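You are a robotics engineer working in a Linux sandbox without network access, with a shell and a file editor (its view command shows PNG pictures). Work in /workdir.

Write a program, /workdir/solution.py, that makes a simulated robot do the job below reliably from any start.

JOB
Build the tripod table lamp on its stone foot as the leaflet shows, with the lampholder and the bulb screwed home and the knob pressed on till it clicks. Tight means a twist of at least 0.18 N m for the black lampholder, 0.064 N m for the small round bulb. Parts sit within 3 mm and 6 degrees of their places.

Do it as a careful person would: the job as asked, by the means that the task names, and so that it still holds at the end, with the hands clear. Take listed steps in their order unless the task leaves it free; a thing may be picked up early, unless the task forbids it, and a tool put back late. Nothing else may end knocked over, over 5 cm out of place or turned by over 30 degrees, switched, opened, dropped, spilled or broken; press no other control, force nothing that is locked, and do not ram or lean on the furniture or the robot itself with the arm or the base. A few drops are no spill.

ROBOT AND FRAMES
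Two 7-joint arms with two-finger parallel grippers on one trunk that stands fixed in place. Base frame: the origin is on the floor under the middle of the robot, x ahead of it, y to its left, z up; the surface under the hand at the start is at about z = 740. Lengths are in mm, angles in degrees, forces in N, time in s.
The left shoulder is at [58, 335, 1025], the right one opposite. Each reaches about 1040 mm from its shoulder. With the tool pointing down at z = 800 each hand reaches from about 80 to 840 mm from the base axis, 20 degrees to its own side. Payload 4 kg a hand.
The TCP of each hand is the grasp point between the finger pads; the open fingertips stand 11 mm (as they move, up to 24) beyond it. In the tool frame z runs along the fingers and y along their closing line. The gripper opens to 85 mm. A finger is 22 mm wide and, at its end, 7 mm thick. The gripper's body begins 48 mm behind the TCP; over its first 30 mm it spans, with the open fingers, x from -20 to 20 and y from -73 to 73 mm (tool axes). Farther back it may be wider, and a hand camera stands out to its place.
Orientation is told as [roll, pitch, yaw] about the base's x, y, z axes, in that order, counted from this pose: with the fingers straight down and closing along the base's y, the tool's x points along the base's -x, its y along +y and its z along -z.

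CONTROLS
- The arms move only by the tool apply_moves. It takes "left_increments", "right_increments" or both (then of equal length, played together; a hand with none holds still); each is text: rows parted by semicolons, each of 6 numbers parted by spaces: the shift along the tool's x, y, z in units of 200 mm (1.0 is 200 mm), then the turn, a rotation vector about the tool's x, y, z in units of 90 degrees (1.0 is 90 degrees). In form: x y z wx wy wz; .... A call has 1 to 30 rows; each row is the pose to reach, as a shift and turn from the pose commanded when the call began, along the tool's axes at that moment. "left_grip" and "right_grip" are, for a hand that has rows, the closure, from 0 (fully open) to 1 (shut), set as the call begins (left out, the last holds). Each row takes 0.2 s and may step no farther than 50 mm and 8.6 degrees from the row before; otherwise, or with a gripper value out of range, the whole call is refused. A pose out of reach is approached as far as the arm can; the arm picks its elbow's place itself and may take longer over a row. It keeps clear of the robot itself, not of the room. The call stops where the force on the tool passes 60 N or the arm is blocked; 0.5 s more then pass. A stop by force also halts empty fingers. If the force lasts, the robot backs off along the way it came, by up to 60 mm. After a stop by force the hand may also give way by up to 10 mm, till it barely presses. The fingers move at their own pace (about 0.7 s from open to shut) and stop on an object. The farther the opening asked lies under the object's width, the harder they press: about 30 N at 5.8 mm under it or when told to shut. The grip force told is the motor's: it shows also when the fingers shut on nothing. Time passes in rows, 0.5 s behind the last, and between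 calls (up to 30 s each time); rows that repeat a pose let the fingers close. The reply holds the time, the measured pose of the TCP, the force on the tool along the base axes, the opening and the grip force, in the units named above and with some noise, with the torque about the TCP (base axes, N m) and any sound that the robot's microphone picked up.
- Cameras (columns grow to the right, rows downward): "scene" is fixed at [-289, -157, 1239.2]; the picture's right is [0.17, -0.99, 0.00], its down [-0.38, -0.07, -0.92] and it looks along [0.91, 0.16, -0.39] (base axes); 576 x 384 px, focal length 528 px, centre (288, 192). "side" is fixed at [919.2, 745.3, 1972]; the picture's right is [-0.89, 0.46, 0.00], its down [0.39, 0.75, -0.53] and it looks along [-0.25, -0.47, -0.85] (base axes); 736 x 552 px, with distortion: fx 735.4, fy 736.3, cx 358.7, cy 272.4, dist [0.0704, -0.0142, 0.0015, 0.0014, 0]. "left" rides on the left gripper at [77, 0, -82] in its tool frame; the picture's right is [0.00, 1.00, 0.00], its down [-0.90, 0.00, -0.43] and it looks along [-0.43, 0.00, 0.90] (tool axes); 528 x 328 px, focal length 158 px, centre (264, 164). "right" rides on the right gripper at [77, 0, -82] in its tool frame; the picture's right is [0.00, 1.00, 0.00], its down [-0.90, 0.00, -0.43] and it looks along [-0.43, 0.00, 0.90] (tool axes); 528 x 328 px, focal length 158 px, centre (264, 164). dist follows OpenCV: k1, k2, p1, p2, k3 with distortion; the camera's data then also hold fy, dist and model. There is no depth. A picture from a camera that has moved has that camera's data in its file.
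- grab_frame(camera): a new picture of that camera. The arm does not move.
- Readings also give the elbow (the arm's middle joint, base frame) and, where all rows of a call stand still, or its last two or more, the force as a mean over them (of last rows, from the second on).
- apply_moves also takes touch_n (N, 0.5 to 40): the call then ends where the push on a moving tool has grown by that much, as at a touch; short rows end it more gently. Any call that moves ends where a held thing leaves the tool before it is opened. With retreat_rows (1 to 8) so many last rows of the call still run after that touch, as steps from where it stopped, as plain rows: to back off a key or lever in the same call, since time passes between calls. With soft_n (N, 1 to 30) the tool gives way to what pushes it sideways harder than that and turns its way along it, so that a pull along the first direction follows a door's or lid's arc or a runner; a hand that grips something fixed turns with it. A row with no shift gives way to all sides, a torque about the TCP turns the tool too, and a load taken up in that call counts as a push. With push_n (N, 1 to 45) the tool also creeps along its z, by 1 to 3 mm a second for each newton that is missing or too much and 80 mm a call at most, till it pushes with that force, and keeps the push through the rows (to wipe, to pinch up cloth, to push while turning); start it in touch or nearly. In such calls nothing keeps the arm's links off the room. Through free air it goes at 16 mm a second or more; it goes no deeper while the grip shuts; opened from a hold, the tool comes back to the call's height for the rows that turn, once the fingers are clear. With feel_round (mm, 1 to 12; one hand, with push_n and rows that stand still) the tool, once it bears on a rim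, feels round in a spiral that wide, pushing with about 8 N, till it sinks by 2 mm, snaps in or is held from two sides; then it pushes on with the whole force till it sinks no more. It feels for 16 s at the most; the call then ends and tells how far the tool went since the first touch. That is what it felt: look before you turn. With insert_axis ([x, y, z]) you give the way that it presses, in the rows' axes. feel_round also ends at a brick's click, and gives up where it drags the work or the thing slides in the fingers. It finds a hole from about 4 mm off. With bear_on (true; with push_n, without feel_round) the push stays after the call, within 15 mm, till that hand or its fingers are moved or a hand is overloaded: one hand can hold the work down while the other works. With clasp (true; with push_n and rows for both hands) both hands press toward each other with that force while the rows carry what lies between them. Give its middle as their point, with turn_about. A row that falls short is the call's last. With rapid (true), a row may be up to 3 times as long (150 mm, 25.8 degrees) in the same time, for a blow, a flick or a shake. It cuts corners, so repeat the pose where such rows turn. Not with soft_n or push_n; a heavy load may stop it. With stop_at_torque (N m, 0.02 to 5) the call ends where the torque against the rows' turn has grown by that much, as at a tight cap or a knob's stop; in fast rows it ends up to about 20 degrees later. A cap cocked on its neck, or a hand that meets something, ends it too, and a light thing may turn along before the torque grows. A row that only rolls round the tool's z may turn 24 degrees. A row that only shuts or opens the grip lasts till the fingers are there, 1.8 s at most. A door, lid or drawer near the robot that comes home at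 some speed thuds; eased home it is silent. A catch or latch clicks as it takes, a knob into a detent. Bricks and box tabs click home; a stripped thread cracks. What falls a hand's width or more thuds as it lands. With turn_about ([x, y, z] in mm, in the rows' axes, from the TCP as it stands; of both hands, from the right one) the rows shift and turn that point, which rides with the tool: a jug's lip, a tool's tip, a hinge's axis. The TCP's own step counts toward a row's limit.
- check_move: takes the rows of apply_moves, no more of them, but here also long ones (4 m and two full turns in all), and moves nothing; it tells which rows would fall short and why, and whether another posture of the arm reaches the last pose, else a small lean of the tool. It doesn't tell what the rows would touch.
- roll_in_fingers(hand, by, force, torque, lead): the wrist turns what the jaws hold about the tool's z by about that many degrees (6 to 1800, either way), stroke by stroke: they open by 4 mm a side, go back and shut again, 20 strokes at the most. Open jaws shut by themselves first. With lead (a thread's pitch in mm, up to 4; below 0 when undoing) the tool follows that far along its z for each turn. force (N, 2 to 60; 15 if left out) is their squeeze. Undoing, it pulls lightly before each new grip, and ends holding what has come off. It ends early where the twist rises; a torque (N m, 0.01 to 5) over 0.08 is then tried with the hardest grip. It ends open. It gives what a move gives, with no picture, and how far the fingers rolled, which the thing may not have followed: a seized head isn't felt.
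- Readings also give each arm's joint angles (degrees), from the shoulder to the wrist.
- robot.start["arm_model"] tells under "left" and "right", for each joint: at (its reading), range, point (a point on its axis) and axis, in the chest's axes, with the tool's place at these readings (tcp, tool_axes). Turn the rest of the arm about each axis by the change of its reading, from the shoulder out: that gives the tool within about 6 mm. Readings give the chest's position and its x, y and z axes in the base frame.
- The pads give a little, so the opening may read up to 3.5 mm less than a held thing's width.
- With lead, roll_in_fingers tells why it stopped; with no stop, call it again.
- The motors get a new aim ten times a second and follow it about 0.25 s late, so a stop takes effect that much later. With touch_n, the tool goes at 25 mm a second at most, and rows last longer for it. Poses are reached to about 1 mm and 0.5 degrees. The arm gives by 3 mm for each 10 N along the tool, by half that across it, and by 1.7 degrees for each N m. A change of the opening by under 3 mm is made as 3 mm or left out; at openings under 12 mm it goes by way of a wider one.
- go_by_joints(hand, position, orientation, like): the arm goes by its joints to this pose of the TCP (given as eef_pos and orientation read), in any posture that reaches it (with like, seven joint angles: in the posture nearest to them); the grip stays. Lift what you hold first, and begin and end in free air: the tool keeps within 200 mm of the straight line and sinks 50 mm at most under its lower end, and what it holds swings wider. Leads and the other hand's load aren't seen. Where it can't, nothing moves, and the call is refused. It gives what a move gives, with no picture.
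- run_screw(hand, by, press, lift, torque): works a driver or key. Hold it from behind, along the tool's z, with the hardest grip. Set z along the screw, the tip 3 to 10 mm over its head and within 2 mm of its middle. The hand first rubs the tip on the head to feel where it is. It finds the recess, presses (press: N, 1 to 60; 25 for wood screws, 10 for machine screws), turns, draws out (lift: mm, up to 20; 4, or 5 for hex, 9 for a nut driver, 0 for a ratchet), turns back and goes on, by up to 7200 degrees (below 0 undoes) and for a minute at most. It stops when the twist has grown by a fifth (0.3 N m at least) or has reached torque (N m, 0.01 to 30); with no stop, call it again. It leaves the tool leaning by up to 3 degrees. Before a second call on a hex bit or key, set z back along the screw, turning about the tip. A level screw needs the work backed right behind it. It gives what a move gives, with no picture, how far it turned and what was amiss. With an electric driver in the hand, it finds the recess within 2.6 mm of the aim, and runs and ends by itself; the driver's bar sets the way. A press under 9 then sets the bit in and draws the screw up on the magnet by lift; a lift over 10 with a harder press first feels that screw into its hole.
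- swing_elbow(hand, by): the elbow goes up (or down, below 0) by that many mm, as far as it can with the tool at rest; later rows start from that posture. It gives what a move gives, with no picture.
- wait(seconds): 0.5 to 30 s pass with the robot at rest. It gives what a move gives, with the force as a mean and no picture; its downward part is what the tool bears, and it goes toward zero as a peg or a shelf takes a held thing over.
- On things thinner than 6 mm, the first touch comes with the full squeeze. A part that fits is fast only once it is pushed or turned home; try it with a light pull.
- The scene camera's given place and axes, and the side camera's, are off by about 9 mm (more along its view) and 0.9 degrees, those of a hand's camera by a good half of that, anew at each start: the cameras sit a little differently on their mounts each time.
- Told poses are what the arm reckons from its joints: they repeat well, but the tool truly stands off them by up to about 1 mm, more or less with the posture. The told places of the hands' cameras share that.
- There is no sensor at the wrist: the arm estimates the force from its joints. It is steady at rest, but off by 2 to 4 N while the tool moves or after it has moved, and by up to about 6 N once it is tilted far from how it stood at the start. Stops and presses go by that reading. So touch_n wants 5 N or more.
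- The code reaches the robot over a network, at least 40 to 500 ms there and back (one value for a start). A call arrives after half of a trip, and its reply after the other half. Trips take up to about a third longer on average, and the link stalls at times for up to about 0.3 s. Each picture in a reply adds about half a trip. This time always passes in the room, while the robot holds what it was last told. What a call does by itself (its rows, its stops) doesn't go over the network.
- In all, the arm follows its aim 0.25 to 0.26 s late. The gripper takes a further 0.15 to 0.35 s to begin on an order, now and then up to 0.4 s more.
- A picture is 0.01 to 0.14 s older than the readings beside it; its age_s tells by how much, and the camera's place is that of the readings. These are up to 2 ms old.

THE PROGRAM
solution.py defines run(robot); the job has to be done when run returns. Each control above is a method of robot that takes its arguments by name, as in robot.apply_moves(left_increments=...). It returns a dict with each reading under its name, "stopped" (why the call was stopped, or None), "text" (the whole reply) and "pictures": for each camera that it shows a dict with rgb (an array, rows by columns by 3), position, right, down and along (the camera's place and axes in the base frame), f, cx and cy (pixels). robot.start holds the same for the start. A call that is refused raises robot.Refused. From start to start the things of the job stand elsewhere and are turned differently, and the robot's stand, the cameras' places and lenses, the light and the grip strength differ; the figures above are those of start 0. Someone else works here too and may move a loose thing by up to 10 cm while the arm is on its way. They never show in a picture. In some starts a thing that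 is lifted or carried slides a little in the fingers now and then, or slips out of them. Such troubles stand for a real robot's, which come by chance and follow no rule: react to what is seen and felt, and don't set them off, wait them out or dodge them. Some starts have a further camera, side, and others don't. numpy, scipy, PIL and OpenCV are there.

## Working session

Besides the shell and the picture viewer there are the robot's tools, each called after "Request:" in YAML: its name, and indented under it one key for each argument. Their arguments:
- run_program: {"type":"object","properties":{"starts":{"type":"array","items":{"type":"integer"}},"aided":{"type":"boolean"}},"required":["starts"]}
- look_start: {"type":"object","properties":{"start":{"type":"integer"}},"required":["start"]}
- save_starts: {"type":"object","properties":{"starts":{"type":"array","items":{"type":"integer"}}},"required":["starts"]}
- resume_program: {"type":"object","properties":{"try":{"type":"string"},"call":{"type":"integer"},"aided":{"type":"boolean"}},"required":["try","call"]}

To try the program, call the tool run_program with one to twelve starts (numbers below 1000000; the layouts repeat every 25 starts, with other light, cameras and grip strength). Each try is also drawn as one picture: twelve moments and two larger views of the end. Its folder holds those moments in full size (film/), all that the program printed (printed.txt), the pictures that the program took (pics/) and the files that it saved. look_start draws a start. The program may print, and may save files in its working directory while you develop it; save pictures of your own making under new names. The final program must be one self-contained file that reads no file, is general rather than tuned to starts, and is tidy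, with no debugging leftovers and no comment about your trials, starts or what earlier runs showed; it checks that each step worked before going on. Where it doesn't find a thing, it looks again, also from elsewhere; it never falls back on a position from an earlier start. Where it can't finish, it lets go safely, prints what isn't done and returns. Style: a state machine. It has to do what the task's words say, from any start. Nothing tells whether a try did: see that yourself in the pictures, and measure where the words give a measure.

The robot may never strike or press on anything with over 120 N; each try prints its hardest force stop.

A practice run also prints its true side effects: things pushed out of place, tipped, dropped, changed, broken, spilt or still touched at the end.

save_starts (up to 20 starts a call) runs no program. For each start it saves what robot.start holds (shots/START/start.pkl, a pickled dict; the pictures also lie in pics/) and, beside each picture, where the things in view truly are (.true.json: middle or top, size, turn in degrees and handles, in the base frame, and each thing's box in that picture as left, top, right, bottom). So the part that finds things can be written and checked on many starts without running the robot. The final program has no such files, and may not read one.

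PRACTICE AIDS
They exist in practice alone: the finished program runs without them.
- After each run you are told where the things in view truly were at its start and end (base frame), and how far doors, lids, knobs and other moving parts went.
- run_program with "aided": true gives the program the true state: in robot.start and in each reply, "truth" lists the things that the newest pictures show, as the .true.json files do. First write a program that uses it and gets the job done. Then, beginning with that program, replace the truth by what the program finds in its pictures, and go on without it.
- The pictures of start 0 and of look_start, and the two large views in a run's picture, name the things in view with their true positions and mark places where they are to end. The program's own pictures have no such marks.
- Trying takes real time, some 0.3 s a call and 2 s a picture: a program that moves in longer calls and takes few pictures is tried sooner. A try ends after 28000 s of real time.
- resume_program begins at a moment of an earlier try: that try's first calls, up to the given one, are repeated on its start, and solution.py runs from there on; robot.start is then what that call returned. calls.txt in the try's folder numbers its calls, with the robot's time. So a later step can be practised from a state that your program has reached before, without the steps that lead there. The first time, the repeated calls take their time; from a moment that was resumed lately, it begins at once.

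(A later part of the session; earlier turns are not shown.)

```bash
cd /workdir; cat src/g_bench.py src/h_fitting.py
```

```text
# ---------------------------------------------------------------- getting about and finding things

# Where to look for the foot: the hand, and the bearing and distance from its shoulder.
OVERVIEWS = ((0, -25, 600), (0, 15, 480), (1, 20, 600), (1, -20, 520), (0, 55, 480), (1, 50, 480))
# What is looked for, and how: the spacing of the places and the turns that are tried, and the least match of colours and edges.
SEARCHES = {"foot": (8, (0,), 1.1), "leaflet": (10, range(0, 360, 5), 1.3), "shade": (6, (0,), 1.0),
            "board": (6, range(0, 360, 8), 0.85), "rack": (6, range(0, 360, 8), 1.25),
            "tube": (4, (0,), 1.2), "cup": (5, (0,), 1.2), "collar": (5, (0,), 1.25)}
KIT_SPREAD, MOVE_SPREAD = 480, 150
CONFIRMED = 0.55


class Moved(Trouble):
    """A thing is not where it was last seen."""

    def __init__(self, name):
        super().__init__("the %s is not where it was" % name)
        self.name = name


def freedom(name, turning=30.0):
    return 30, 30, 0, 0, 0, turning if name in ("foot", "leaflet", "shade", *TRAYS) else 0


class Bench:
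    """The two hands and the scene they work in."""

    def __init__(self, robot):
        self.robot, self.scene = robot, Scene()
        self.hands = [Hand(robot, "left"), Hand(robot, "right")]
        self.busy, self.doubts = list(self.hands), []

    def nearest(self, point):
        return min(self.hands, key=lambda hand: norm(hand.shoulder - point))

    def other(self, hand):
        return self.hands[hand is self.hands[0]]

    def cross(self, hand, goal):
        """Goes over everything to the lowest free place above the goal."""
        heights, skin = Heights(self.scene.cloud(), self.scene.unseen_top), hand.skin
        start, end = hand.aim, hand.unwound(goal)
        for _ in range(3):
            start, end = (hand.within_reach(heights.above(pose, skin)) for pose in (start, end))
        route = find_route(hand, start, end, skin, heights)
        if route is None:
            raise Trouble("the %s hand has no free way" % hand.side)
        rise, crossing, descent, roomy = route
        for stretch, step in (([start] + rise, 20), (crossing, 45 if roomy else 20), (descent, 20)):
            if stretch and (len(stretch) > 1 or norm(stretch[0].p - hand.aim.p) > 1):
                sinking = stretch[-1].p[2] < min(hand.aim.p[2], hand.aloft(stretch[-1]).p[2]) - 10
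                guard = {"touch_n": 15} if sinking else {}
                hand.sweep(thinned(hand.aim, stretch, step, step / 5.5), step=step, turn_step=step / 5.5, **guard)

    def park(self, hand):
        if not (hand.wound_up and hand.straighten()):
            self.cross(hand, hand.parked())
            hand.go_by_joints(hand.aim, PLAIN_POSTURE)

    def travel(self, hand, goal):
        for other in self.busy:
            if other is not hand:
                self.park(other)
        self.busy = [hand]
        self.cross(hand, goal)

    def approach(self, hand, goal):
        self.travel(hand, goal)
        if norm(goal.p - hand.aim.p) > 1:
            hand.move(goal, step=8, touch_n=10)

    def look_at(self, hand, point, twist, height, tilt=25):
        """A picture from this height above a point of the table, or from as near to that as is free and in reach."""
        azimuth = bearing(point - hand.shoulder) + twist
        eye = np.array([point[0], point[1], TABLE_Z + height])
        pose = Pose(eye - tool_axes(azimuth, tilt) @ CAMERA_MOUNT.p, azimuth, tilt)
        self.travel(hand, hand.within_reach(hand.unwound(pose), 8))
        return hand.look()

    def look_round(self, hand, point, height=430):
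        views = [self.look_at(hand, point, twist, height) for twist in (-75, 0, 75)]
        if not hand.mount.known:
            seat_camera(views)
        return views

    def find(self, name, views, centre, half):
        """Looks for a thing in these pictures, round a place; tells whether they show it."""
        scene = self.scene
        thing = scene.group(name) if name in scene.things else joined(name, Frame(), TRAYS.get(name, {}))
        others, with_legs = scene.standing(thing.members), name == "foot" and thing.members & set(RACK_SLOTS)
        spacing, turns, least = (6, range(-56, 57, 8), 1.0) if with_legs else SEARCHES.get(name, (3, (0,), 1.3))
        small = name in BOARD_SLOTS
        for view in views if "leaflet" in scene.things else ():
            view.blank(scene["leaflet"])
        places = np.vstack([area(centre, half, spacing, TABLE_Z + z) for z in (0, BOARD_TOP)[:1 + small]])
        places = Heights(scene.cloud(thing.members), margin=5).free(places)
        found = []
        for frame in scan(views, thing.shape, places, yaws(thing.frame.yaw + np.array(turns)), 8 if small else 3):
            candidate = thing.at(frame)
            if name in MARKS and not with_legs:
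                fit(views, {candidate: ON_TABLE}, (4, 3), others)
                turn_by_marks(views, candidate, *MARKS[name])
            fit(views, {candidate: freedom(name)}, (4, 3, 2), others)
            colours = likeness(views, thing.shape, candidate.frame.p[None], candidate.frame.R)[0]
            found.append((colours + support(views, candidate, others, 1.5)[0], candidate.frame))
        quality, frame = max(found, key=lambda entry: entry[0])
        log("find", name, frame.p, frame.yaw, np.array([q for q, _ in found]))  #dbg
        if quality > least:
            fresh = name not in scene.things
            scene.place(name, frame)
            if frame.p[2] > TABLE_Z + 2:
                scene.seat(name, "board", scene["board"].frame.inverse() * frame)
            for rider, slot in TRAYS.get(name, {}).items() if fresh else ():
                scene.seat(rider, name, slot)
        return quality > least

    def find_foot(self):
        """Finds the foot; gives the hand that has looked at it and its pictures."""
        for index, way, distance in OVERVIEWS:
            spot = self.hands[index].shoulder + heading(way) * distance
            views = [self.look_at(self.hands[index], spot, 0, 445)]
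            guess = scan(views, SHAPES["foot"], area(spot, 450, 8, TABLE_Z), [EYE], 1)[0].p
            log("overview", guess, likeness(views, SHAPES["foot"], guess[None]))  #dbg
            if likeness(views, SHAPES["foot"], guess[None])[0] > 0.45:
                hand = self.nearest(guess)
                views = self.look_round(hand, guess)
                if self.find("foot", views, guess, MOVE_SPREAD):
                    return hand, views
        raise Trouble("the foot is nowhere to be seen")

    def survey(self):
        """Finds all things of the job."""
        self.busy = [hand for hand in self.busy if not hand.straighten()]
        hand, views = self.find_foot()
        centre, seen = self.scene["foot"].frame.p, list(views)
        spots = [centre + heading(bearing(centre) + way) * 260 for way in (90, 180, -90, 0)]
        while True:
            missing = [name for name in SEARCHES if name not in self.scene.things and not self.find(name, seen, centre, KIT_SPREAD)]
            if not missing:
                break
            if not spots:
                raise Trouble("not to be seen: the " + ", the ".join(missing))
            seen = views + self.look_round(self.nearest(spots[0]), spots.pop(0), 400)
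        self.scene.mark_ground()
        views = self.calibrate(hand, views)
        for twist in (60, -60, 120, -120):
            views.append(self.look_at(hand, self.scene["foot"].frame.p, twist, 260))
            self.confirm(views[-1:], "foot", 5)
            if turn_by_shaft(views[6:], self.scene["foot"]):
                return
        raise Trouble("the knob's shaft is not to be seen")

    def calibrate(self, hand, views=None):
        """Fits the camera's mount to pictures of the things from far and near; gives these pictures."""
        scene = self.scene
        hand.set_opening(FULL_OPENING)
        views = views or self.look_round(hand, scene["foot"].frame.p, 400)
        views += [self.look_at(hand, scene["board"].frame.p, twist, 200, 10) for twist in (70, -70, 0)]
        views.append(self.look_at(hand, scene["foot"].frame.p, 0, 260))
        seat_camera(views)
        groups = scene.groups(["leaflet"])
        for reaches in ((4, 3, 2), (2, 1.5, 1.5)):
            fit(views, {group: freedom(group.name) for group in groups}, reaches, scene.standing(), mounts=[hand.mount])
        for group in groups:
            log("cal", group.name, group.frame.p, group.frame.yaw, *support(views, group, scene.standing()))  #dbg
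            if support(views, group, scene.standing())[0] > CONFIRMED:
                scene.place(group.name, group.frame)
        log("mount", hand.side, hand.mount.offset)  #dbg
        hand.mount.fitted = True
        return views

    def ready(self, hand):
        """Tells whether the hand's camera was calibrated already, and sees to it if not."""
        was_fitted = hand.mount.fitted
        if not was_fitted:
            self.calibrate(hand)
        return was_fitted

    def search(self, hand, name):
        """Looks for a thing that is no longer where it was: from above that place, then from round about."""
        centre, height = self.scene[name].frame.p, 260 if name in BOARD_SLOTS else 380
        for shift in [0 * UP] + [heading(way) * 130 for way in (0, 120, 240)]:
            if self.find(name, self.look_round(hand, centre + shift, height), centre, MOVE_SPREAD + norm(shift)):
                return
        raise Trouble("the %s is nowhere to be seen" % name)

    def confirm(self, views, name, turning=2.0):
        """Fits a thing, and what it stands with, to these pictures. The newest of them must show it."""
        scene = self.scene
        group, others = scene.group(scene.base_of(name)), scene.standing()
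        before = group.frame
        fit(views, {group: freedom(group.name, turning)}, (4, 3, 2, 1.5), others)
        share, count = support(views[-1:], group, others)
        log("confirm", group.name, group.frame.p - before.p, wrap(group.frame.yaw - before.yaw), share, count)  #dbg
        if share < CONFIRMED and count >= 15:
            raise Moved(group.name)
        scene.place(group.name, group.frame)
        if name != group.name:
            thing, play = scene[name].at(scene[name].frame), 0.3 if name in RACK_SLOTS else 2.0
            fit(views, {thing: (play, play, 0, 0, 0, 0)}, (2, 1.5, 1.5), others)
            share, count = support(views[-1:], thing, others)
            log("confirm", name, thing.frame.p - scene[name].frame.p, share, count)  #dbg
            if share < 0.35 and count >= 10:
                raise Moved(name)
            scene.seat(name, group.name, group.frame.inverse() * thing.frame)

    def mind_neighbours(self, view, name):
        """Checks that the things round this one are still where they were."""
        scene = self.scene
        singles = [scene[rider] for rider in scene.slots("board")]
        for thing in scene.groups(["leaflet"]) + singles:
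            if norm(thing.frame.p - scene[name].frame.p) < 300 and self.doubts.count(thing.name) < 3:
                share, count = support([view], thing, scene.standing(), 2.0)
                if share < 0.35 and count >= 15:
                    log("neighbour", thing.name, share, count)  #dbg
                    self.doubts.append(thing.name)
                    raise Moved(thing.name)


# ---------------------------------------------------------------- fitting the parts

KNOB_HEIGHT = 16.0
MEETING = np.array([430.0, 60.0, 1120.0])
TIGHT = "the twist at the wrist rose"


def spiral(way, stretch, pitch=0.95):
    """Offsets to try round an aim, the likeliest first, where the doubt is so many times greater along this bearing."""
    points = np.array([((i + j % 2 / 2) * pitch, j * 0.866 * pitch, 0) for i in range(-9, 10) for j in range(-5, 6)])
    order = np.argsort(np.hypot(points[:, 0] / stretch, points[:, 1]), kind="stable")
    return list(standing(0, 0, 0, way).out(points[order]))


class Fitter(Bench):
    """Takes the parts and puts them together."""

    def take(self, name, part, plan):
        hand = plan.hand

        def grasp():
            return levelled(spun(self.scene[name].frame, plan.spin) * plan.grip)
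        if hand.wound_up:
            self.park(hand)
        hand.set_opening(part.wide)
        self.travel(hand, hand.aloft(grasp()))
        views = [hand.look()]
        self.confirm(views, name)
        self.mind_neighbours(views[0], name)
        self.approach(hand, grasp().shifted(UP * 25))
        views.append(hand.look())
        self.confirm(views, name)
        hand.move(grasp().shifted(UP * 20))
        hand.move(grasp(), step=4, touch_n=8)
        hand.grasp(self.scene[name].at(spun(self.scene[name].frame, plan.spin)), part.width)

    def shift_foot(self, plan):
        """Carries the foot to its site, just clear of the table, and looks where it has come to stand."""
        hand = plan.hand
        self.take("foot", FOOT, plan)
        hand.load = None
        hand.rise(10, step=3)
        for frame in plan.path[2:-1]:
            if hand.follow([hand.pose_for(frame.shifted(-UP * 20))], step=8, turn_step=3):
                break
        hand.lower(hand.aim.shifted(-UP * 12), force=12, step=1)
        self.scene.place("foot", standing(*hand.carried.p[:2], TABLE_Z, hand.carried.yaw - plan.spin))
        self.let_go(hand, FOOT.wide)
        self.confirm([self.look_at(hand, self.scene["foot"].frame.p, twist, 300) for twist in (-50, 50)], "foot", 10)

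    def let_go(self, hand, opening, rise=45):
        hand.release(opening)
        hand.rise(rise)

    def aim(self, name, plan):
        """Brings the part over its place, and takes a fresh bearing on the lamp and on the part."""
        hand = plan.hand

        def hover():
            return hand.pose_for(self.scene["foot"].frame * plan.path[-1])
        self.travel(hand, hand.aloft(hover().shifted(-heading(hover().azimuth) * (120 if PARTS[name].width > 50 else 60))))
        views = [hand.look()]
        self.confirm(views, "foot")
        self.mind_neighbours(views[0], "foot")
        for _ in range(3):
            self.approach(hand, hover())
            views.append(hand.look())
            if hand.track(views[-1], self.scene.standing()) < 1.2:
                break
        self.confirm(views, "foot")
        hand.move(*[hand.pose_for(self.scene["foot"].frame * frame) for frame in plan.path[:0:-1]], touch_n=10)

    def probe(self, hand, mouth, depth):
        """Comes down on the mouth, free of the arm's own small errors, and goes on till it touches; gives the level then."""
        force, pace = (5.5, 0.6) if hand.load.kind == "leg" else (7.0, 1.0)
        for above, step in ((10, 3.0), (6, 2.0), (3, 1.5)):
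            if hand.lower(hand.pose_for(mouth.shifted(UP * above)), step=step):
                return hand.level
            hand.trim(hand.hold.p)
        for down, step in ((min(depth, 7), pace), (depth - 9, 3.0), (depth, 1.5)):
            goal = hand.pose_for(mouth.shifted(-UP * down))
            if goal.p[2] < hand.aim.p[2] - 0.5 and hand.lower(goal, force if step < 1 else 7.0, step):
                break
        return hand.level

    def insert(self, hand, mouth, gap, tries):
        """Feels the load into a place that lies this gap below its mouth, trying round the aim where it meets a rim."""
        nominal = mouth.p[2] - TABLE_Z
        offsets, rims = [], []
        for _ in range(tries):
            if not offsets:
                offsets, rims = spiral(hand.aim.azimuth, 2.2 if hand.slid else 1.01), [nominal] * 2
                if gap < 6:
                    rims = [self.probe(hand, mouth.shifted(heading(hand.aim.azimuth + 90) * 4.5), 6)] * 2
                    log("rim", rims[0])  #dbg
                    hand.rise(8, step=3)
            log("offset", offsets[0][:2])  #dbg
            level = self.probe(hand, mouth.shifted(offsets.pop(0)), gap + 6.5)
            log("try", hand.load.name, "level %.1f" % level, "off", (hand.carried.p - mouth.p)[:2], "F", hand.force)  #dbg
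            if level < nominal - gap - 4.5:
                hand.rise(nominal + 12 - level, step=4)
                break
            if level < np.median(rims[-3:]) - gap + min(6, 0.45 * gap):
                return
            on_rim = -4 < level - nominal < 10
            touch = (hand.tool, mouth.p[2] - 0.5) if on_rim else None
            rims += [level] if on_rim else []
            hand.rise(max(4.0, nominal + 12 - level), step=4)
            if hand.track(hand.look(), self.scene.standing(), touch) > 1.2:
                offsets = []
        raise Misfit("the %s does not go in" % hand.load.name)

    def inspect(self, hand):
        """Shows the load to the other hand's camera from the side, to learn how it sits in the fingers."""
        other, side = self.other(hand), hand.outward
        self.ready(other)
        place = MEETING * (1, side, 1)
        self.travel(hand, Pose(place, 0, 0))
        self.busy.append(other)
        self.cross(other, Pose(place + (0, -170 * side, 48) - tool_axes(90 * side, 58) @ CAMERA_MOUNT.p, 90 * side, 58))
        for azimuth in (0, -25, 25):
            hand.move(Pose(place, azimuth, 0))
            hand.rest()
            share, slide = slide_from_aside(other.look(), hand.tool, hand.opening, hand.load.at(hand.carried))
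            log("inspect", share, slide.p[::2], turn_of(slide.R)[1])  #dbg
            if share > 0.55:
                hand.hold, hand.imprint, hand.slid = slide * hand.hold, None, True
                hand.track(hand.look())
                return

    def leave(self, name, plan):
        """Lets go of a part that is in its place, and draws the hand clear."""
        hand, part = plan.hand, PARTS[name]
        self.scene.seat(name, "foot", plan.path[0])
        if part is LEG:
            hand.release(17)
            out = self.scene[name].frame.R[:, 0]
            hand.move(hand.aim.shifted(out * 4 + UP * 12), hand.aim.shifted(out * 10 + UP * 45), step=8)
        else:
            self.let_go(hand, part.wide, 30)

    def press_knob(self, hand):
        """Presses the knob with the edge of the shut fingers till it clicks."""
        hand.set_opening(0)
        edge = hand.aim.R @ (2 - PAD_HALF, 0, finger_tip(0))
        on_top = Pose(self.scene["knob"].frame.p + UP * KNOB_HEIGHT - edge, hand.aim.azimuth, hand.aim.tilt)
        for step in (1.5, 3.0, 4.5):
            hand.move(on_top.shifted(UP * 14), on_top.shifted(UP * 5), step=5)
            hand.lower(on_top.shifted(-UP * 25), force=38, step=step)
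            note(hand, "pressed")  #dbg
            hand.move(on_top.shifted(UP * 25), step=8)
            if hand.clicked:
                return
        raise Trouble("the knob does not click")

    def screw(self, name, plan):
        """Turns a part that sits on its thread till it is tight."""
        hand, part, (lead, torque) = plan.hand, PARTS[name], THREADS[name]
        expected, rolled = 360 * (part.rest - part.seat) / lead, 0.0
        self.scene.seat(name, "foot", plan.path[0])
        if hand.slid:
            hand.release(part.wide)
            hand.move(levelled(self.scene[name].frame.shifted(UP * (part.rest - part.seat)) * plan.grip), step=2, turn_step=2)
        hand.load, tight = None, False
        while not tight and rolled < 2 * expected:
            hand.reply = self.robot.roll_in_fingers(hand=hand.side, by=720, force=20, torque=torque, lead=lead)
            rolled += max(1.0, float(re.search(r"fingers rolled: (-?[\d.]+)", hand.reply["text"]).group(1)))
            tight = TIGHT in (hand.reply["stopped"] or "")
            log("rolled", rolled, hand.reply["stopped"], hand.tool.p)  #dbg
        hand.aim = hand.measured()
        self.let_go(hand, max(part.wide, hand.opening))
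        hand.reset_aim()
        if not tight or rolled < 0.5 * expected:
            raise Trouble("the %s has not been screwed home" % name)

    def check(self, name, hand):
        """Looks whether the part stands in its place on the lamp."""
        scene = self.scene
        self.travel(hand, hand.aloft(hand.aim))
        views = [hand.look()]
        self.confirm(views, "foot", 6 if name in THREADS else 2)
        thing = scene[name].at(scene[name].frame)
        fit(views, {thing: (1, 1, 3, 2, 2, 2)}, (3, 2, 1.5), scene.standing())
        share, count = support(views, thing, scene.standing())
        off = scene[name].frame.inverse() * thing.frame
        log("check", name, off.p, turn_of(off.R), share, count)  #dbg
```

```bash
cd /workdir; cat src/i_job.py; cat hooks.py x8.py x9.py; cat dev.py; cat lg.sh tr.sh sm.py
```

```text
# ---------------------------------------------------------------- the job

ATTEMPTS = 10


class Job:
    """The state machine. Each state is a method that gives the next one; a Trouble leads to `recover`."""

    def __init__(self, robot):
        self.robot, self.fitter = robot, Fitter(robot)
        self.to_do = list(PARTS)
        self.plan = self.trouble = self.origin = None
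        self.surveyed = self.sited = False
        self.failures = self.shifts = 0

    def run(self):
        state = self.survey
        while state:
            TAG[0] = state.__name__ + " " + (self.to_do or [""])[0]  #dbg
            checkpoint(self, state)  #dbg
            try:
                state = state()
            except (Trouble, self.robot.Refused) as trouble:
                log("TROUBLE", trouble)  #dbg
                self.trouble, self.failures = trouble, self.failures + 1
                state = None if state == self.give_up else self.recover if self.failures < ATTEMPTS else self.give_up

    @property
    def scene(self):
        return self.fitter.scene

    @property
    def name(self):
        return self.to_do[0]

    def survey(self):
        self.fitter.survey()
        self.surveyed, self.failures = True, 0
        return self.site

    def site(self):
        """Brings the foot to where all the remaining steps can be done, or else the next one, unless it stands there."""
        scene, hands, good_enough = self.scene, self.fitter.hands, -17 - 8 * self.shifts
        site = choose_site(scene, hands, self.to_do, good_enough)
        self.sited = site is scene["foot"].frame
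        site = site or choose_site(scene, hands, self.to_do[:1], good_enough)
        if site is None or self.shifts > ATTEMPTS:
            raise Trouble("there is no place to fit the %s" % self.name)
        if site is scene["foot"].frame:
            self.shifts = 0
            return self.choose
        self.plan = plan_shift(scene, site, hands)
        if self.fitter.ready(self.plan.hand):
            self.shifts += 1
            self.fitter.shift_foot(self.plan)
        return self.site

    def choose(self):
        self.plan = plan_part(self.scene, self.name, self.fitter.hands)
        if self.plan is None:
            return self.site
        log("=====", self.name, self.plan.hand.side, levelled(self.plan.grip).tilt, levelled(self.plan.grip).azimuth, self.plan.worth)  #dbg
        return self.take if self.fitter.ready(self.plan.hand) else self.choose

    def take(self):
        self.origin = spun(self.scene[self.name].frame, self.plan.spin)
        self.fitter.take(self.name, PARTS[self.name], self.plan)
        self.scene.remove(self.name)
        self.plan.hand.rise(30, step=6)
        self.plan.hand.track(self.plan.hand.look())
        return self.aim

    def aim(self):
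        self.fitter.aim(self.name, self.plan)
        return self.insert

    def insert(self):
        part, hand = PARTS[self.name], self.plan.hand
        hand.clicked = False
        mouth = (self.scene["foot"].frame * self.plan.path[0]).shifted(UP * (part.mouth - part.seat))
        self.fitter.insert(hand, mouth, part.mouth - part.rest, min(8 + 5 * self.failures, 26))
        return self.fasten

    def fasten(self):
        if self.name in THREADS:
            self.fitter.screw(self.name, self.plan)
        else:
            self.fitter.leave(self.name, self.plan)
        if self.name == "knob":
            self.fitter.press_knob(self.plan.hand)
        return self.check

    def check(self):
        self.fitter.check(self.name, self.plan.hand)
        self.to_do.pop(0)
        self.failures = 0
        return self.finish if not self.to_do else self.choose if self.sited else self.site

    def recover(self):
        """Gets clear, looks again for what has moved, and takes the work up where it stands."""
        hand = max(self.fitter.busy + self.fitter.hands, key=lambda hand: bool(hand.load))
        hand.rest(1.0)
        if hand.load and hand.opening < hand.held_at - 4:
            dropped(self, hand)  #dbg
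            return self.give_up
        if not hand.load:
            hand.set_opening(max(hand.opening, PARTS[self.name].wide))
        if "fell short" in str(self.trouble) or "blocked" in str(self.trouble):
            hand.reset_aim()
            hand.straighten()
        else:
            hand.rise(30)
        if not self.surveyed:
            return self.survey
        if isinstance(self.trouble, Moved):
            self.fitter.search(hand, self.trouble.name)
            self.sited &= self.trouble.name != "foot"
        if hand.load:
            if isinstance(self.trouble, Misfit) and hand.load.kind == "leg":
                self.fitter.inspect(hand)
            way = plan_put(self.scene, self.name, hand, hand.hold.inverse())
            if way is None:
                return self.give_up
            self.plan.path = way[1]
            return self.aim
        return self.check if self.scene.base_of(self.name) == "foot" else self.choose if self.sited else self.site

    def finish(self):
        for hand in self.fitter.busy:
            self.fitter.cross(hand, hand.parked())
        print("The lamp is built.")

    def give_up(self):
        print("Not done: %s (%s)." % (", ".join(self.to_do), self.trouble))
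        for hand in self.fitter.busy:
            self.fitter.cross(hand, hand.parked())


def run(robot):
    Job(robot).run()
import pickle,time,builtins,os,sys,traceback
np.set_printoptions(precision=2,suppress=True,linewidth=170)
SHOTS=[]; T0=time.time(); TAG=['']
def log(*a):
    builtins.print('[%d|%d]'%(time.time()-T0,len(SHOTS)),*[('%.2f'%x if isinstance(x,float) else x) for x in a],file=open('log.txt','a'))
def keep(hand,picture):
    SHOTS.append(dict(tag=TAG[0],cam=hand.side,pic=picture,last={k:v for k,v in hand.reply.items() if k not in('pictures','text','truth')},mount=hand.mount.offset.copy(),load=hand.load and (hand.load.name,hand.hold.p,hand.hold.R),known=hand.mount.known))
def dump():
    pickle.dump(SHOTS,open('shots.pkl','wb'))
def note(hand,what=''):
    r=hand.reply; snd=[l for l in r['text'].splitlines() if 'sound' in l.lower() or 'heard' in l.lower()]
    log(what,hand.side,'p',hand.tool.p,'d',hand.tool.p-hand.aim.p,'F',hand.force,'op',hand.opening,'g',hand.read('gripper_force'),'stop',r['stopped'],snd,'J',np.round(hand.read('joint angles')).astype(int),'ease %.0f tw %.0f'%(hand.ease(hand.aim),hand.twist(hand.aim)))
class Traced:
    def __init__(s,robot): s.robot=robot; s.start=robot.start; s.Refused=robot.Refused; s.n=0
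    def __getattr__(s,name):
        f=getattr(s.robot,name)
        def call(**k):
            r=f(**k); s.n+=1
            if name=='grab_frame': txt='#%d'%len(SHOTS)
            else:
                h=k.get('hand') or ('left' if 'left_increments' in k else 'right' if 'right_increments' in k else None)
                a={x:(('%d rows -> '%(y.count(';')+1))+str(np.array([float(q) for q in y.split(';')[-1].split()])*[200,200,200,90,90,90]) if x.endswith('increments') else y) for x,y in k.items()}
                extra=[l for l in r['text'].splitlines() if not l.startswith(('left_','right_','chest','t: ','left joints allow','right joints allow'))]
                txt='%s'%a
                if h and h+'_eef_pos' in r: txt+='\n      => t%s p%s o%s F%s T%s op%s J%s'%(r['t'],r[h+'_eef_pos'],r[h+'_orientation'],r[h+'_wrist_force'],r[h+'_torque'],r[h+'_opening'],np.round(r[h+'_joint angles']).astype(int))
                if extra: txt+='\n      !! '+' | '.join(extra)
            builtins.print(s.n,name,txt,file=open('trace.txt','a'))
            return r
        return call

def start_no():
    try: return int(os.getcwd().split('start')[-1])
    except Exception: return 0

def fr(f): return None if f is None else (f.p,f.R)
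def unfr(f): return None if f is None else Frame(*f)
def checkpoint(J,state):
    B=J.fitter; name=state.__name__
    if name not in('site','choose','insert','fasten','recover'): return
    P=J.plan
    d=dict(n=B.robot.n,state=name,things={k:fr(t.frame) for k,t in B.scene.things.items()},riders={k:(b,fr(f)) for k,(b,f) in B.scene.riders.items()},top=B.scene.unseen_top,ground=B.scene.ground and B.scene.ground.corners,
       hands=[dict(aim=(h.aim.p,h.aim.azimuth,h.aim.tilt),mount=(h.mount.offset,h.mount.known,h.mount.fitted),load=h.load and h.load.name,hold=fr(h.hold),slid=h.slid,imprint=h.load and h.imprint and {k:v for k,v in h.imprint.__dict__.items() if k!='shape'},held_at=h.held_at) for h in B.hands],busy=[h.side for h in B.busy],
       plan=P and (P.worth,P.hand.side,fr(P.grip),P.spin,[fr(f) for f in P.path]),origin=fr(J.origin),trouble=J.trouble and (type(J.trouble).__name__,str(J.trouble),getattr(J.trouble,'name',None)),
       plain={k:v for k,v in J.__dict__.items() if isinstance(v,(bool,int,float,str,list,set))})
    fn='ck_%03d_%s_%s.pkl'%(B.robot.n,name,(J.to_do or [''])[0].replace(' ',''))
    pickle.dump(d,open(fn,'wb'))
    if name in('choose','recover'): dump()
def restore(J,d):
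    B=J.fitter; B.scene.unseen_top=d['top']; B.scene.ground=None if d.get('ground') is None else Solid(d['ground'])
    for k,f in d['things'].items(): B.scene.place(k,unfr(f))
    B.scene.riders={k:(b,unfr(f)) for k,(b,f) in d['riders'].items()}
    for h,s in zip(B.hands,d['hands']):
        h.aim=Pose(*s['aim']); h.mount.offset,h.mount.known,h.mount.fitted=s['mount']; h.load=s['load'] and Thing(s['load'],Frame()); h.hold=unfr(s['hold']); h.slid=s.get('slid',False); h.held_at=s['held_at']
        if s.get('imprint'): h.imprint=Imprint.__new__(Imprint); h.imprint.__dict__.update(s['imprint']); h.imprint.shape=h.load.shape
    B.busy=[h for h in B.hands if h.side in d['busy']]; B.robot.n=d['n']; J.__dict__.update(d['plain']); J.origin=unfr(d['origin'])
    if d['plan']: w,side,g,sp,path=d['plan']; J.plan=Plan(w,next(h for h in B.hands if h.side==side),unfr(g),sp,[unfr(f) for f in path])
    if d['trouble']: c,m,n=d['trouble']; J.trouble=Moved(n) if c=='Moved' else globals().get(c,Trouble)(m)
    for h in B.hands: h.rest()
    return getattr(J,d['state'])
def dropped(J,hand):
    c=hand.tool.p.copy(); name=hand.load.name; hand.load=None; log('DROPPED',name,c,hand.reply['text'][-300:])
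    hand.set_opening(85); hand.rise(30); J.fitter.look_round(hand,c,380)
def run(robot):
    J=Job(Traced(robot))
    if CK:
        first=restore(J,CK); J.survey=first
    try: J.run()
    except Exception: log(traceback.format_exc())
    log('END',J.to_do); dump()
_chk=Job.check
def _check(s):
    nxt=_chk(s)
    if STOP_AFTER and STOP_AFTER not in s.to_do: return None
    return nxt
_check.__name__='check'; Job.check=_check
STOP_AFTER=CK and CK['plain']['to_do'][0]
NAMES={'knob':'knob','collar':'collar','bead':'bead','sleeve':'neck sleeve','cup':'cup','holder':'lampholder','cover':'cover','bulb':'bulb','tube':'tube','shade':'lampshade','leg':'lamp leg'}
class Tr2(Traced):
    def __getattr__(s,name):
        f=Traced.__getattr__(s,name)
        def call(**k):
            r=f(**k)
            if name=='grab_frame':
                T=r.get('truth'); T=T.get('things',T) if isinstance(T,dict) else T; s.truth=T
            return r
        return call
def true_of(R,name,taken):
    c=[t for t in R.truth or [] if NAMES[name.split()[0]] in t['name'] and all(norm(np.array(t['centre'])-p)>4 for p in taken)]
    return c[0] if c else None
def run(robot):
    R=Tr2(robot); J=Job(R); B=J.fitter; rng=np.random.default_rng(start_no()); out=[]
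    try:
        TAG[0]='survey'; B.survey(); checkpoint(J,J.choose)
        for name in ['knob','leg 1','collar','bead','sleeve','cup','holder','cover','bulb','leg 3','tube','leg 2','shade']:
          try:
            TAG[0]='take '+name
            part=PARTS[name]; cloud=B.scene.cloud([name]); th=B.scene[name]
            plan=plan_part(B.scene,name,B.hands)
            if not plan:
                lifts=[[spun(th.frame,s).shifted(UP*z) for z in (0,35)] for s in part.spins]
                ways=[(best_path(h,lifts,g,part.wide,cloud),c,h,g) for c,g in part.grips() for h in B.hands]
                ways=[Plan(w[0]-c,h,g,w[1][0].yaw-th.frame.yaw,None) for w,c,h,g in ways if w]
                if not ways: log('no plan',name); continue
                plan=max(ways,key=lambda p:p.worth)
            h=plan.hand; B.ready(h)
            legs=[np.array(t['centre']) for t in R.truth if 'lamp leg' in t['name'] and norm(np.array(t['centre'])[:2]-th.frame.out((-20,0,57))[:2])>15] if part is LEG else []
            legs+=[o['p'] for o in out if o['name'].startswith('leg') and o['p'] is not None and part is LEG]+[B.scene[n].frame.out((-20.5,0,57)) for n in RACK_SLOTS if n!=name and n in B.scene.things and part is LEG]
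            B.take(name,part,plan); B.scene.remove(name); h.rise(30,step=6); g=h.aim; TAG[0]='drop '+name
            f=B.scene['foot'].frame.p; q=g.p+(f-g.p)*rng.uniform(0.2,0.6)+np.r_[rng.uniform(-70,70,2),0]
            goal=h.aloft(h.within_reach(h.unwound(Pose(np.r_[q[:2],g.p[2]],g.azimuth,g.tilt)),5)); B.travel(h,goal)
            h.load=None; way=unit((f-g.p)*(1,1,0))*rng.uniform(0,25)
            h.play([h.within_reach(h.aim.shifted(way*k)) for k in (1,2,3)],min(85,part.width+8)); h.rest(3.0); c=h.tool.p.copy(); h.set_opening(85)
            n0=len(SHOTS); t=None
            for tw in (-75,0,75): B.look_at(h,c,tw,380); t=true_of(R,name,legs) or t
            n1=len(SHOTS)
            if t and t['centre'][2]>700:
                p=np.array(t['centre']); TAG[0]='near '+name
                for tw in (-75,0,75): B.look_at(h,p,tw,215+t['centre'][2]-740); t=true_of(R,name,legs) or t
            log('dropped',name,'at',c,'->',t and {k:v for k,v in t.items() if k not in('name','box')},'dist %.0f'%norm((np.array(t['centre'])-c)[:2]) if t else '')
            out.append(dict(name=name,at=c,p=t and np.array(t['centre']),true=t,far=(n0,n1),near=(n1,len(SHOTS)),things={k:fr(x.frame) for k,x in B.scene.things.items()},riders={k:(b,fr(x)) for k,(b,x) in B.scene.riders.items()}))
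          except Trouble as e:
            log('TROUBLE',name,e); h.load=None; h.set_opening(85); h.reset_aim(); h.straighten()
            if isinstance(e,Moved):
                try: B.search(h,e.name)
                except Trouble: pass
    except Exception: log(traceback.format_exc())
    pickle.dump(out,open('drops.pkl','wb')); dump()
import pickle,glob,time,sys,os,json
src=''.join(open(f).read() for f in sorted(glob.glob('/workdir/src/*.py')))
exec(compile(src,'all','exec'))
from mont import mont
from truth import truth,start
np.set_printoptions(precision=2,suppress=True,linewidth=160)
def toolof(r,h): return Frame(r[h+'_eef_pos'],Rotation.from_euler('xyz',r[h+'_orientation'],degrees=True).as_matrix()@np.diag([-1.,1,-1]))
def camtool(p):
    u,_,vt=np.linalg.svd(np.array([p['right'],p['down'],p['along']]).T)
    return Frame(p['position'],u@vt)*CAMERA_MOUNT.inverse()
def load(run,M=None,usecam=False):
    M=M or {'left':Mount(),'right':Mount()}; W=[]
    for s in pickle.load(open(run+'/shots.pkl','rb')):
        h=s['cam']
        if 'last' in s: v=View(s['pic'],M[h],camtool(s['pic']) if usecam else toolof(s['last'],h),s['last'][h+'_opening'])
        else: v=View(s['pic'],M[h],camtool(s['pic']),s['opening'])
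        v.rgb=s['pic']['rgb']; v.side=h; W.append(v)
    return W,M
def overlay(v,things,sc=3,box=None,others=(),around=None,half=70):
    im=cv2.resize(np.clip(v.image,0,255).astype(np.uint8),None,fx=sc,fy=sc,interpolation=cv2.INTER_CUBIC)
    for t in things:
        P,n,s,g,_,_=v.edges(t,1.5,others)
        for u,a,b in zip((v.project(P)[0]+.5)*sc-.5,s,g):
            cv2.circle(im,(int(round(u[0])),int(round(u[1]))),1,(0,255,0) if abs(a)<1 and b>6 else (255,0,255),-1)
    if around is not None:
        u=np.clip(v.project(np.array(around,float))[0],half,v.size-half).astype(int); box=(u[0]-half,u[1]-half,u[0]+half,u[1]+half)
    if box: im=im[box[1]*sc:box[3]*sc,box[0]*sc:box[2]*sc]
    return im
def cal0():
    offs,things=pickle.load(open('/workdir/tmp/cal0.pkl','rb'))
    W,M=load('/workdir/runs/005_start0')
    for h in M: M[h].offset=offs[h]; M[h].known=True
    return W,M,[Thing(n,Frame(p,R)) for n,p,R in things]
def rect(v,frame,xs,zs,res=0.2):
    x,z=np.meshgrid(np.arange(xs[0],xs[1],res),np.arange(zs[1],zs[0],-res))
    P=frame.out(np.stack([x,0*x,z],-1)); u,d=v.project(P); u=u.astype(np.float32)
    return cv2.remap(v.rgb,u[...,0],u[...,1],cv2.INTER_CUBIC)
def loadk(run):
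    W=[]
    for s in pickle.load(open(run+'/shots.pkl','rb')):
        h=s['cam']; m=Mount(); m.offset=s['mount']; m.known=s['known']
        v=View(s['pic'],m,toolof(s['last'],h),s['last'][h+'_opening']); v.rgb=s['pic']['rgb']; v.side=h; v.tag=s['tag']; v.last=s['last']; W.append(v)
    return W
exec(open('/workdir/hooks.py').read())
def log(*a): print(*[('%.2f'%x if isinstance(x,float) else x) for x in a])
def keep(*a): pass
def residuals(pairs,others,reach=1.5,label=''):
    """pairs: (view, thing). Per edge primitive: offset outward (horizontal) and up, in mm."""
    sh=pairs[0][1].shape
    for k,e in enumerate(sh.edges):
        A=[];b=[];w=[];P=[]
        for v,t in pairs:
            s1=copy.copy(sh); s1.edges=[e]; t1=Thing(t.name,t.frame,s1)
            pts,n,shift,g,_,_=v.edges(t1,reach,[o for o in others if o.name!=t.name]+[t])
            if not len(pts): continue
            allp,_,out,_,_=s1.outline(t.frame.into(v.camera.p)); loc=t.frame.into(pts)
            o=out[np.linalg.norm(loc[:,None]-allp[None],axis=2).argmin(1)]*[1,1,0]; o=unit(o)@t.frame.R.T
            pull,_=v.pulls(pts,n); A.append(np.c_[(pull*o).sum(1),pull@t.frame.R[:,2]]); b.append(shift); w.append(np.clip((g-4)/12,0,1)); P.append(loc)
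        if not A: continue
        A=np.vstack(A);b=np.concatenate(b);w=np.concatenate(w);P=np.vstack(P); x=np.zeros(2)
        for _ in range(8):
            r=w/(1+((b-A@x)/.3)**2); H=A.T@(A*r[:,None])+np.eye(2)*.05; x=np.linalg.solve(H,A.T@(r*b))
        print('%s %2d n=%4d w=%.2f at r=%.1f z=%.1f  d_out=%.2f d_z=%.2f +-%s mad=%.2f'%(label,k,len(b),w.mean(),np.hypot(P[:,0],P[:,1]).mean(),P[:,2].mean(),x[0],x[1],np.sqrt(np.diag(np.linalg.inv(H)))*.3,np.median(abs(b-A@x)[w>.3]) if (w>.3).any() else -1))
#!/bin/bash
sed 's/the force on the tool changed by as much as was asked; the commanded pose now lies on the row.s line, as far along as the tool got/TOUCH/; s/ J \[.*//; s/  */ /g; s/\[ /[/g; s/ \]/]/g' runs/$1/log.txt | grep -v "${2:-zzzz}" | cut -c1-${3:-200}
#!/bin/bash
# tr.sh RUN from to
awk -v a=$2 -v b=$3 '/^[0-9]+ /{n=$1} n>=a && n<=b' runs/$1/trace.txt | grep -v " wait \|grab_frame" | tr '\n' '~' | sed 's/~ *=>/ =>/g; s/~ *!!/ !!/g' | tr '~' '\n' | sed 's/apply_moves//; s/_increments//; s/ T\[[^]]*\]//; s/  */ /g; s/\[ /[/g; s/ \]/]/g; s/the force on the tool changed by as much as was asked; the commanded pose now lies on the row.s line, as far along as the tool got/TOUCH/' | cut -c1-${4:-280}
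import sys,re,glob
for r in sorted(sum([glob.glob('runs/'+a+'*') for a in sys.argv[1:]],[])):
    print('##',r[5:],end=' '); line=''
    for l in open(r+'/log.txt'):
        m=re.match(r'\[\d+\|(\d+)\] (.*)',l)
        if not m:
            if 'Error' in l: line+=' !!'+l.strip()
            continue
        n,t=m.groups(); t=re.sub(r' +',' ',t).replace('[ ','[').replace(' ]',']')
        if t.startswith('====='):
            w=t.split(); line+=' | '+''.join(w[1:-4])[:4]+':'+w[-4][0]+'%d'%float(w[-3])+('i' if abs(float(w[-2]))>90 else '')+('(%d)'%float(w[-1]) if float(w[-1])<-12 else '')
        elif t.startswith('try'): line+=' %.0f'%float(re.search(r'level (\S+)',t).group(1))
        elif t.startswith('track') and 'SLID' in t:
            v=re.search(r'turn (\S+) under \[(.*?)\] margin (\S+)',t); u=[float(x) for x in v.group(2).split()]
            line+=' S(%.1f,z%.1f,%s°,m%.0f)'%((u[0]**2+u[1]**2)**.5,u[2],v.group(1),float(v.group(3)))
        elif t.startswith(('TROUBLE','DROP','LOST','END','retrieve')): line+=' <<#%s %s>>'%(n,t[:110].replace('TROUBLE ',''))
        elif t.startswith('check'):
            w=t.split()
            if float(w[-2])<0.6: line+=' C%s/%s'%(w[-2],w[-1])
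    print(line)
```

```bash
cd /workdir; ./lg.sh 029_start135 "confirm\|find\|cal " 220 | tail -40; ./lg.sh 029_start138 "confirm\|find\|cal " 220 | tail -30
```

```text
[9|1] overview [468.48 161.63 740.] [0.35]
[11|2] overview [484.34 347.43 740.] [0.8]
[61|9] mount left [-1.6 -3.92 -3.3 0.04 -0.16 0.08 -0.84]
[65|10] shaft [43.16 1.72 1.58]
[73|12] grasp knob op 22.00 y -0.34
[101|18] dropped knob at [391. 350.7 969.3] -> {'centre': [367.0, 330.0, 748.0], 'size': [22.0, 22.0, 16.0], 'yaw': -85.0, 'tilt': 0, 'foot_top_z': [740.0, 756.0]} dist 32
[106|19] TROUBLE leg 1 the rack is not where it was
[135|24] grasp collar op 39.90 y -0.20
[163|30] dropped collar at [454.7 500.9 967.2] -> {'centre': [460.0, 516.0, 748.0], 'size': [41.0, 41.0, 16.0], 'yaw': -74.0, 'tilt': 0, 'foot_top_z': [740.0, 756.0]} dist 16
[197|37] mount right [-2.77 0.82 -1.83 0.5 -0.14 0.14 -0.73]
[208|39] grasp bead op 24.10 y -0.26
[240|45] dropped bead at [412.7 333.4 967.6] -> {'centre': [388.0, 279.0, 752.0], 'size': [26.0, 26.0, 16.0], 'yaw': -132.0, 'tilt': 90, 'foot_top_z': [735.0, 769.0]} dist 60
[250|47] grasp sleeve op 14.00 y -0.10
[282|53] dropped sleeve at [395.3 222.7 969.3] -> {'centre': [377.0, 351.0, 748.0], 'size': [15.0, 15.0, 16.0], 'yaw': -110.0, 'tilt': 0, 'foot_top_z': [740.0, 756.0]} dist 130
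[300|55] grasp cup op 62.30 y 0.26
[329|61] dropped cup at [483.4 402.6 964.5] -> {'centre': [471.0, 443.0, 759.0], 'size': [62.0, 62.0, 13.0], 'yaw': 115.0, 'tilt': 26, 'foot_top_z': [737.0, 781.0]} dist 42
[342|63] grasp holder op 24.80 y -0.81
[368|69] dropped holder at [404.5 273.5 980.] -> {'centre': [440.0, 292.0, 753.0], 'size': [26.0, 26.0, 34.0], 'yaw': -127.0, 'tilt': 90, 'foot_top_z': [735.0, 771.0]} dist 40
[383|71] grasp cover op 31.80 y 0.22
[414|77] dropped cover at [477. 408.5 979.6] -> {'centre': [399.0, 292.0, 756.0], 'size': [33.0, 33.0, 32.0], 'yaw': 177.0, 'tilt': 90, 'foot_top_z': [736.0, 776.0]} dist 140
[423|79] grasp bulb op 39.20 y 0.09
[450|85] dropped bulb at [407.6 316.5 998.2] -> {'centre': [393.0, 359.0, 756.0], 'size': [40.0, 40.0, 67.0], 'yaw': -63.0, 'tilt': 73, 'foot_top_z': [726.0, 786.0]} dist 45
[463|87] grasp leg 3 op 10.10 y -0.28
[478|90] TROUBLE leg 3 the left hand was stopped: fell short
[491|92] grasp tube op 56.00 y 0.26
[504|95] dropped tube at [328. 387.8 1027.] -> {'centre': [226.0, 772.0, 28.0], 'size': [56.0, 56.0, 92.0], 'yaw': 118.0, 'tilt': 90, 'foot_top_z': [-1.0, 57.0]} dist 398
[514|97] grasp leg 2 op 10.10 y -0.37
[528|100] TROUBLE leg 2 the left hand was stopped: fell short
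[529|100] TROUBLE shade the left hand was stopped: fell short
[10|1] overview [651.55 -94.38 740.] [0.74]
[62|8] mount right [-3.7 1.77 -4.96 0.12 -0.03 -0.56 -0.31]
[65|9] shaft [2.25 2.02 87.04]
[75|11] grasp knob op 22.00 y -0.03
[100|17] dropped knob at [594.1 -82.4 969.7] -> {'centre': [597.0, -82.0, 770.0], 'size': [22.0, 22.0, 16.0], 'yaw': -143.0, 'tilt': 0, 'foot_top_z': [762.0, 778.0]} dist 3
[109|19] grasp leg 1 op 10.10 y -0.06
[137|25] dropped leg 1 at [664.6 33.1 1034.2] -> {'centre': [760.0, 95.0, 749.0], 'size': [53.0, 10.0, 114.0], 'yaw': -149.0, 'tilt': 67, 'foot_top_z': [702.0, 795.0]} dist 114
[149|27] grasp collar op 39.50 y 0.07
[165|30] dropped collar at [640.9 -28.5 966.3] -> None 
[175|32] grasp bead op 24.10 y -0.54
[189|35] dropped bead at [499.2 -27.8 968.4] -> None 
[199|37] grasp sleeve op 14.70 y -0.22
[214|40] dropped sleeve at [588.2 -36.1 969.] -> None 
[248|47] mount left [1.46 1.34 -2.91 0.13 0.19 0.15 -0.48]
[259|49] grasp cup op 62.30 y -0.31
[275|52] dropped cup at [785.4 44.1 963.5] -> None 
[290|54] grasp holder op 25.90 y 0.18
[304|57] dropped holder at [619.4 -36.1 981.] -> None 
[320|59] grasp cover op 31.80 y -0.42
[332|62] dropped cover at [507. -90.2 980.5] -> None 
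[346|64] grasp bulb op 39.20 y 0.82
[359|67] dropped bulb at [569.6 -152.8 998.3] -> None 
[368|69] grasp leg 3 op 10.10 y 0.03
[382|72] dropped leg 3 at [678.6 43.1 1035.] -> None 
[391|74] grasp tube op 55.30 y 0.35
[405|77] dropped tube at [733.5 -35.7 1027.5] -> None 
[419|79] grasp leg 2 op 10.10 y 0.41
[434|82] dropped leg 2 at [681.9 27.4 1035.] -> None 
[446|84] grasp shade op 61.90 y 0.39
[460|87] dropped shade at [611.9 -138.7 1044.8] -> None 
```

```bash
cd /workdir; grep -n "grab_frame #2[6-9]\|grab_frame #8[6-9]" runs/029_start138/trace.txt | head; grep -n "grab_frame #8[6-9]" runs/029_start135/trace.txt; grep -n "fell short\|falls short\|short" runs/029_start135/trace.txt | cut -c1-400 | head; ./lg.sh 029_start135 zzz 200 | sed -n '18,34p'; ls runs/029_start138 | head -20; cat runs/029_start138/printed.txt | tail -20
```

```text
226:141 grab_frame #26
251:155 grab_frame #27
255:158 grab_frame #28
259:161 grab_frame #29
810:499 grab_frame #86
748:465 grab_frame #86
773:479 grab_frame #87
777:482 grab_frame #88
781:485 grab_frame #89
784:      !! left hand out of reach, approached as far as the arm can: row 16 (row 16: joint 1 at its end (1 is at the shoulder); short by 24.0 mm and 8.0 degrees)
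890:      !! left hand out of reach, approached as far as the arm can: row 18 (row 18: joint 1 at its end (1 is at the shoulder); short by 8.0 mm and 4.0 degrees)
897:      !! left hand out of reach, approached as far as the arm can: row 4 (row 4: joint 1 at its end (1 is at the shoulder); short by 16.0 mm and 0.0 degrees)
900:      !! left hand out of reach, approached as far as the arm can: row 1 (row 1: joint 1 at its end (1 is at the shoulder); short by 19.0 mm and 4.0 degrees)
907:      !! left hand out of reach, approached as far as the arm can: row 2 (row 2: joint 1 at its end (1 is at the shoulder); short by 24.0 mm and 0.0 degrees)
[61|9] mount left [-1.6 -3.92 -3.3 0.04 -0.16 0.08 -0.84]
[65|10] confirm foot [-0.28 -0.24 0.] 0.06 0.98 92
[65|10] shaft [43.16 1.72 1.58]
[68|11] confirm board [0.37 -0.09 0.] 0.02 0.96 247
[68|11] confirm knob [-0.1 -0.1 0.] 1.00 17
[71|12] confirm board [0.18 -0.19 0.] -0.02 0.91 261
[71|12] confirm knob [0.07 0.39 0.] 0.89 26
[73|12] grasp knob op 22.00 y -0.34
[101|18] dropped knob at [391. 350.7 969.3] -> {'centre': [367.0, 330.0, 748.0], 'size': [22.0, 22.0, 16.0], 'yaw': -85.0, 'tilt': 0, 'foot_top_z': [740.0, 756.0]} dist 32
[106|19] confirm rack [-1.88 -2.74 0.] 2.32 0.51 171
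[106|19] TROUBLE leg 1 the rack is not where it was
[120|22] find rack [315.63 527.92 740.] -79.03 [1.62 0.98 0.79]
[127|23] confirm collar [-0.23 0.48 0.] 0.00 1.00 43
[132|24] confirm collar [0.22 -0.09 0.] 0.00 0.88 44
[135|24] grasp collar op 39.90 y -0.20
[163|30] dropped collar at [454.7 500.9 967.2] -> {'centre': [460.0, 516.0, 748.0], 'size': [41.0, 41.0, 16.0], 'yaw': -74.0, 'tilt': 0, 'foot_top_z': [740.0, 756.0]} dist 16
[197|37] cal foot [494.55 356.04 740.] 12.95 0.94 533
calls.txt
ck_046_choose_knob.pkl
drops.pkl
film
film.png
log.txt
pics
printed.txt
shots.pkl
solution.py
trace.txt
```

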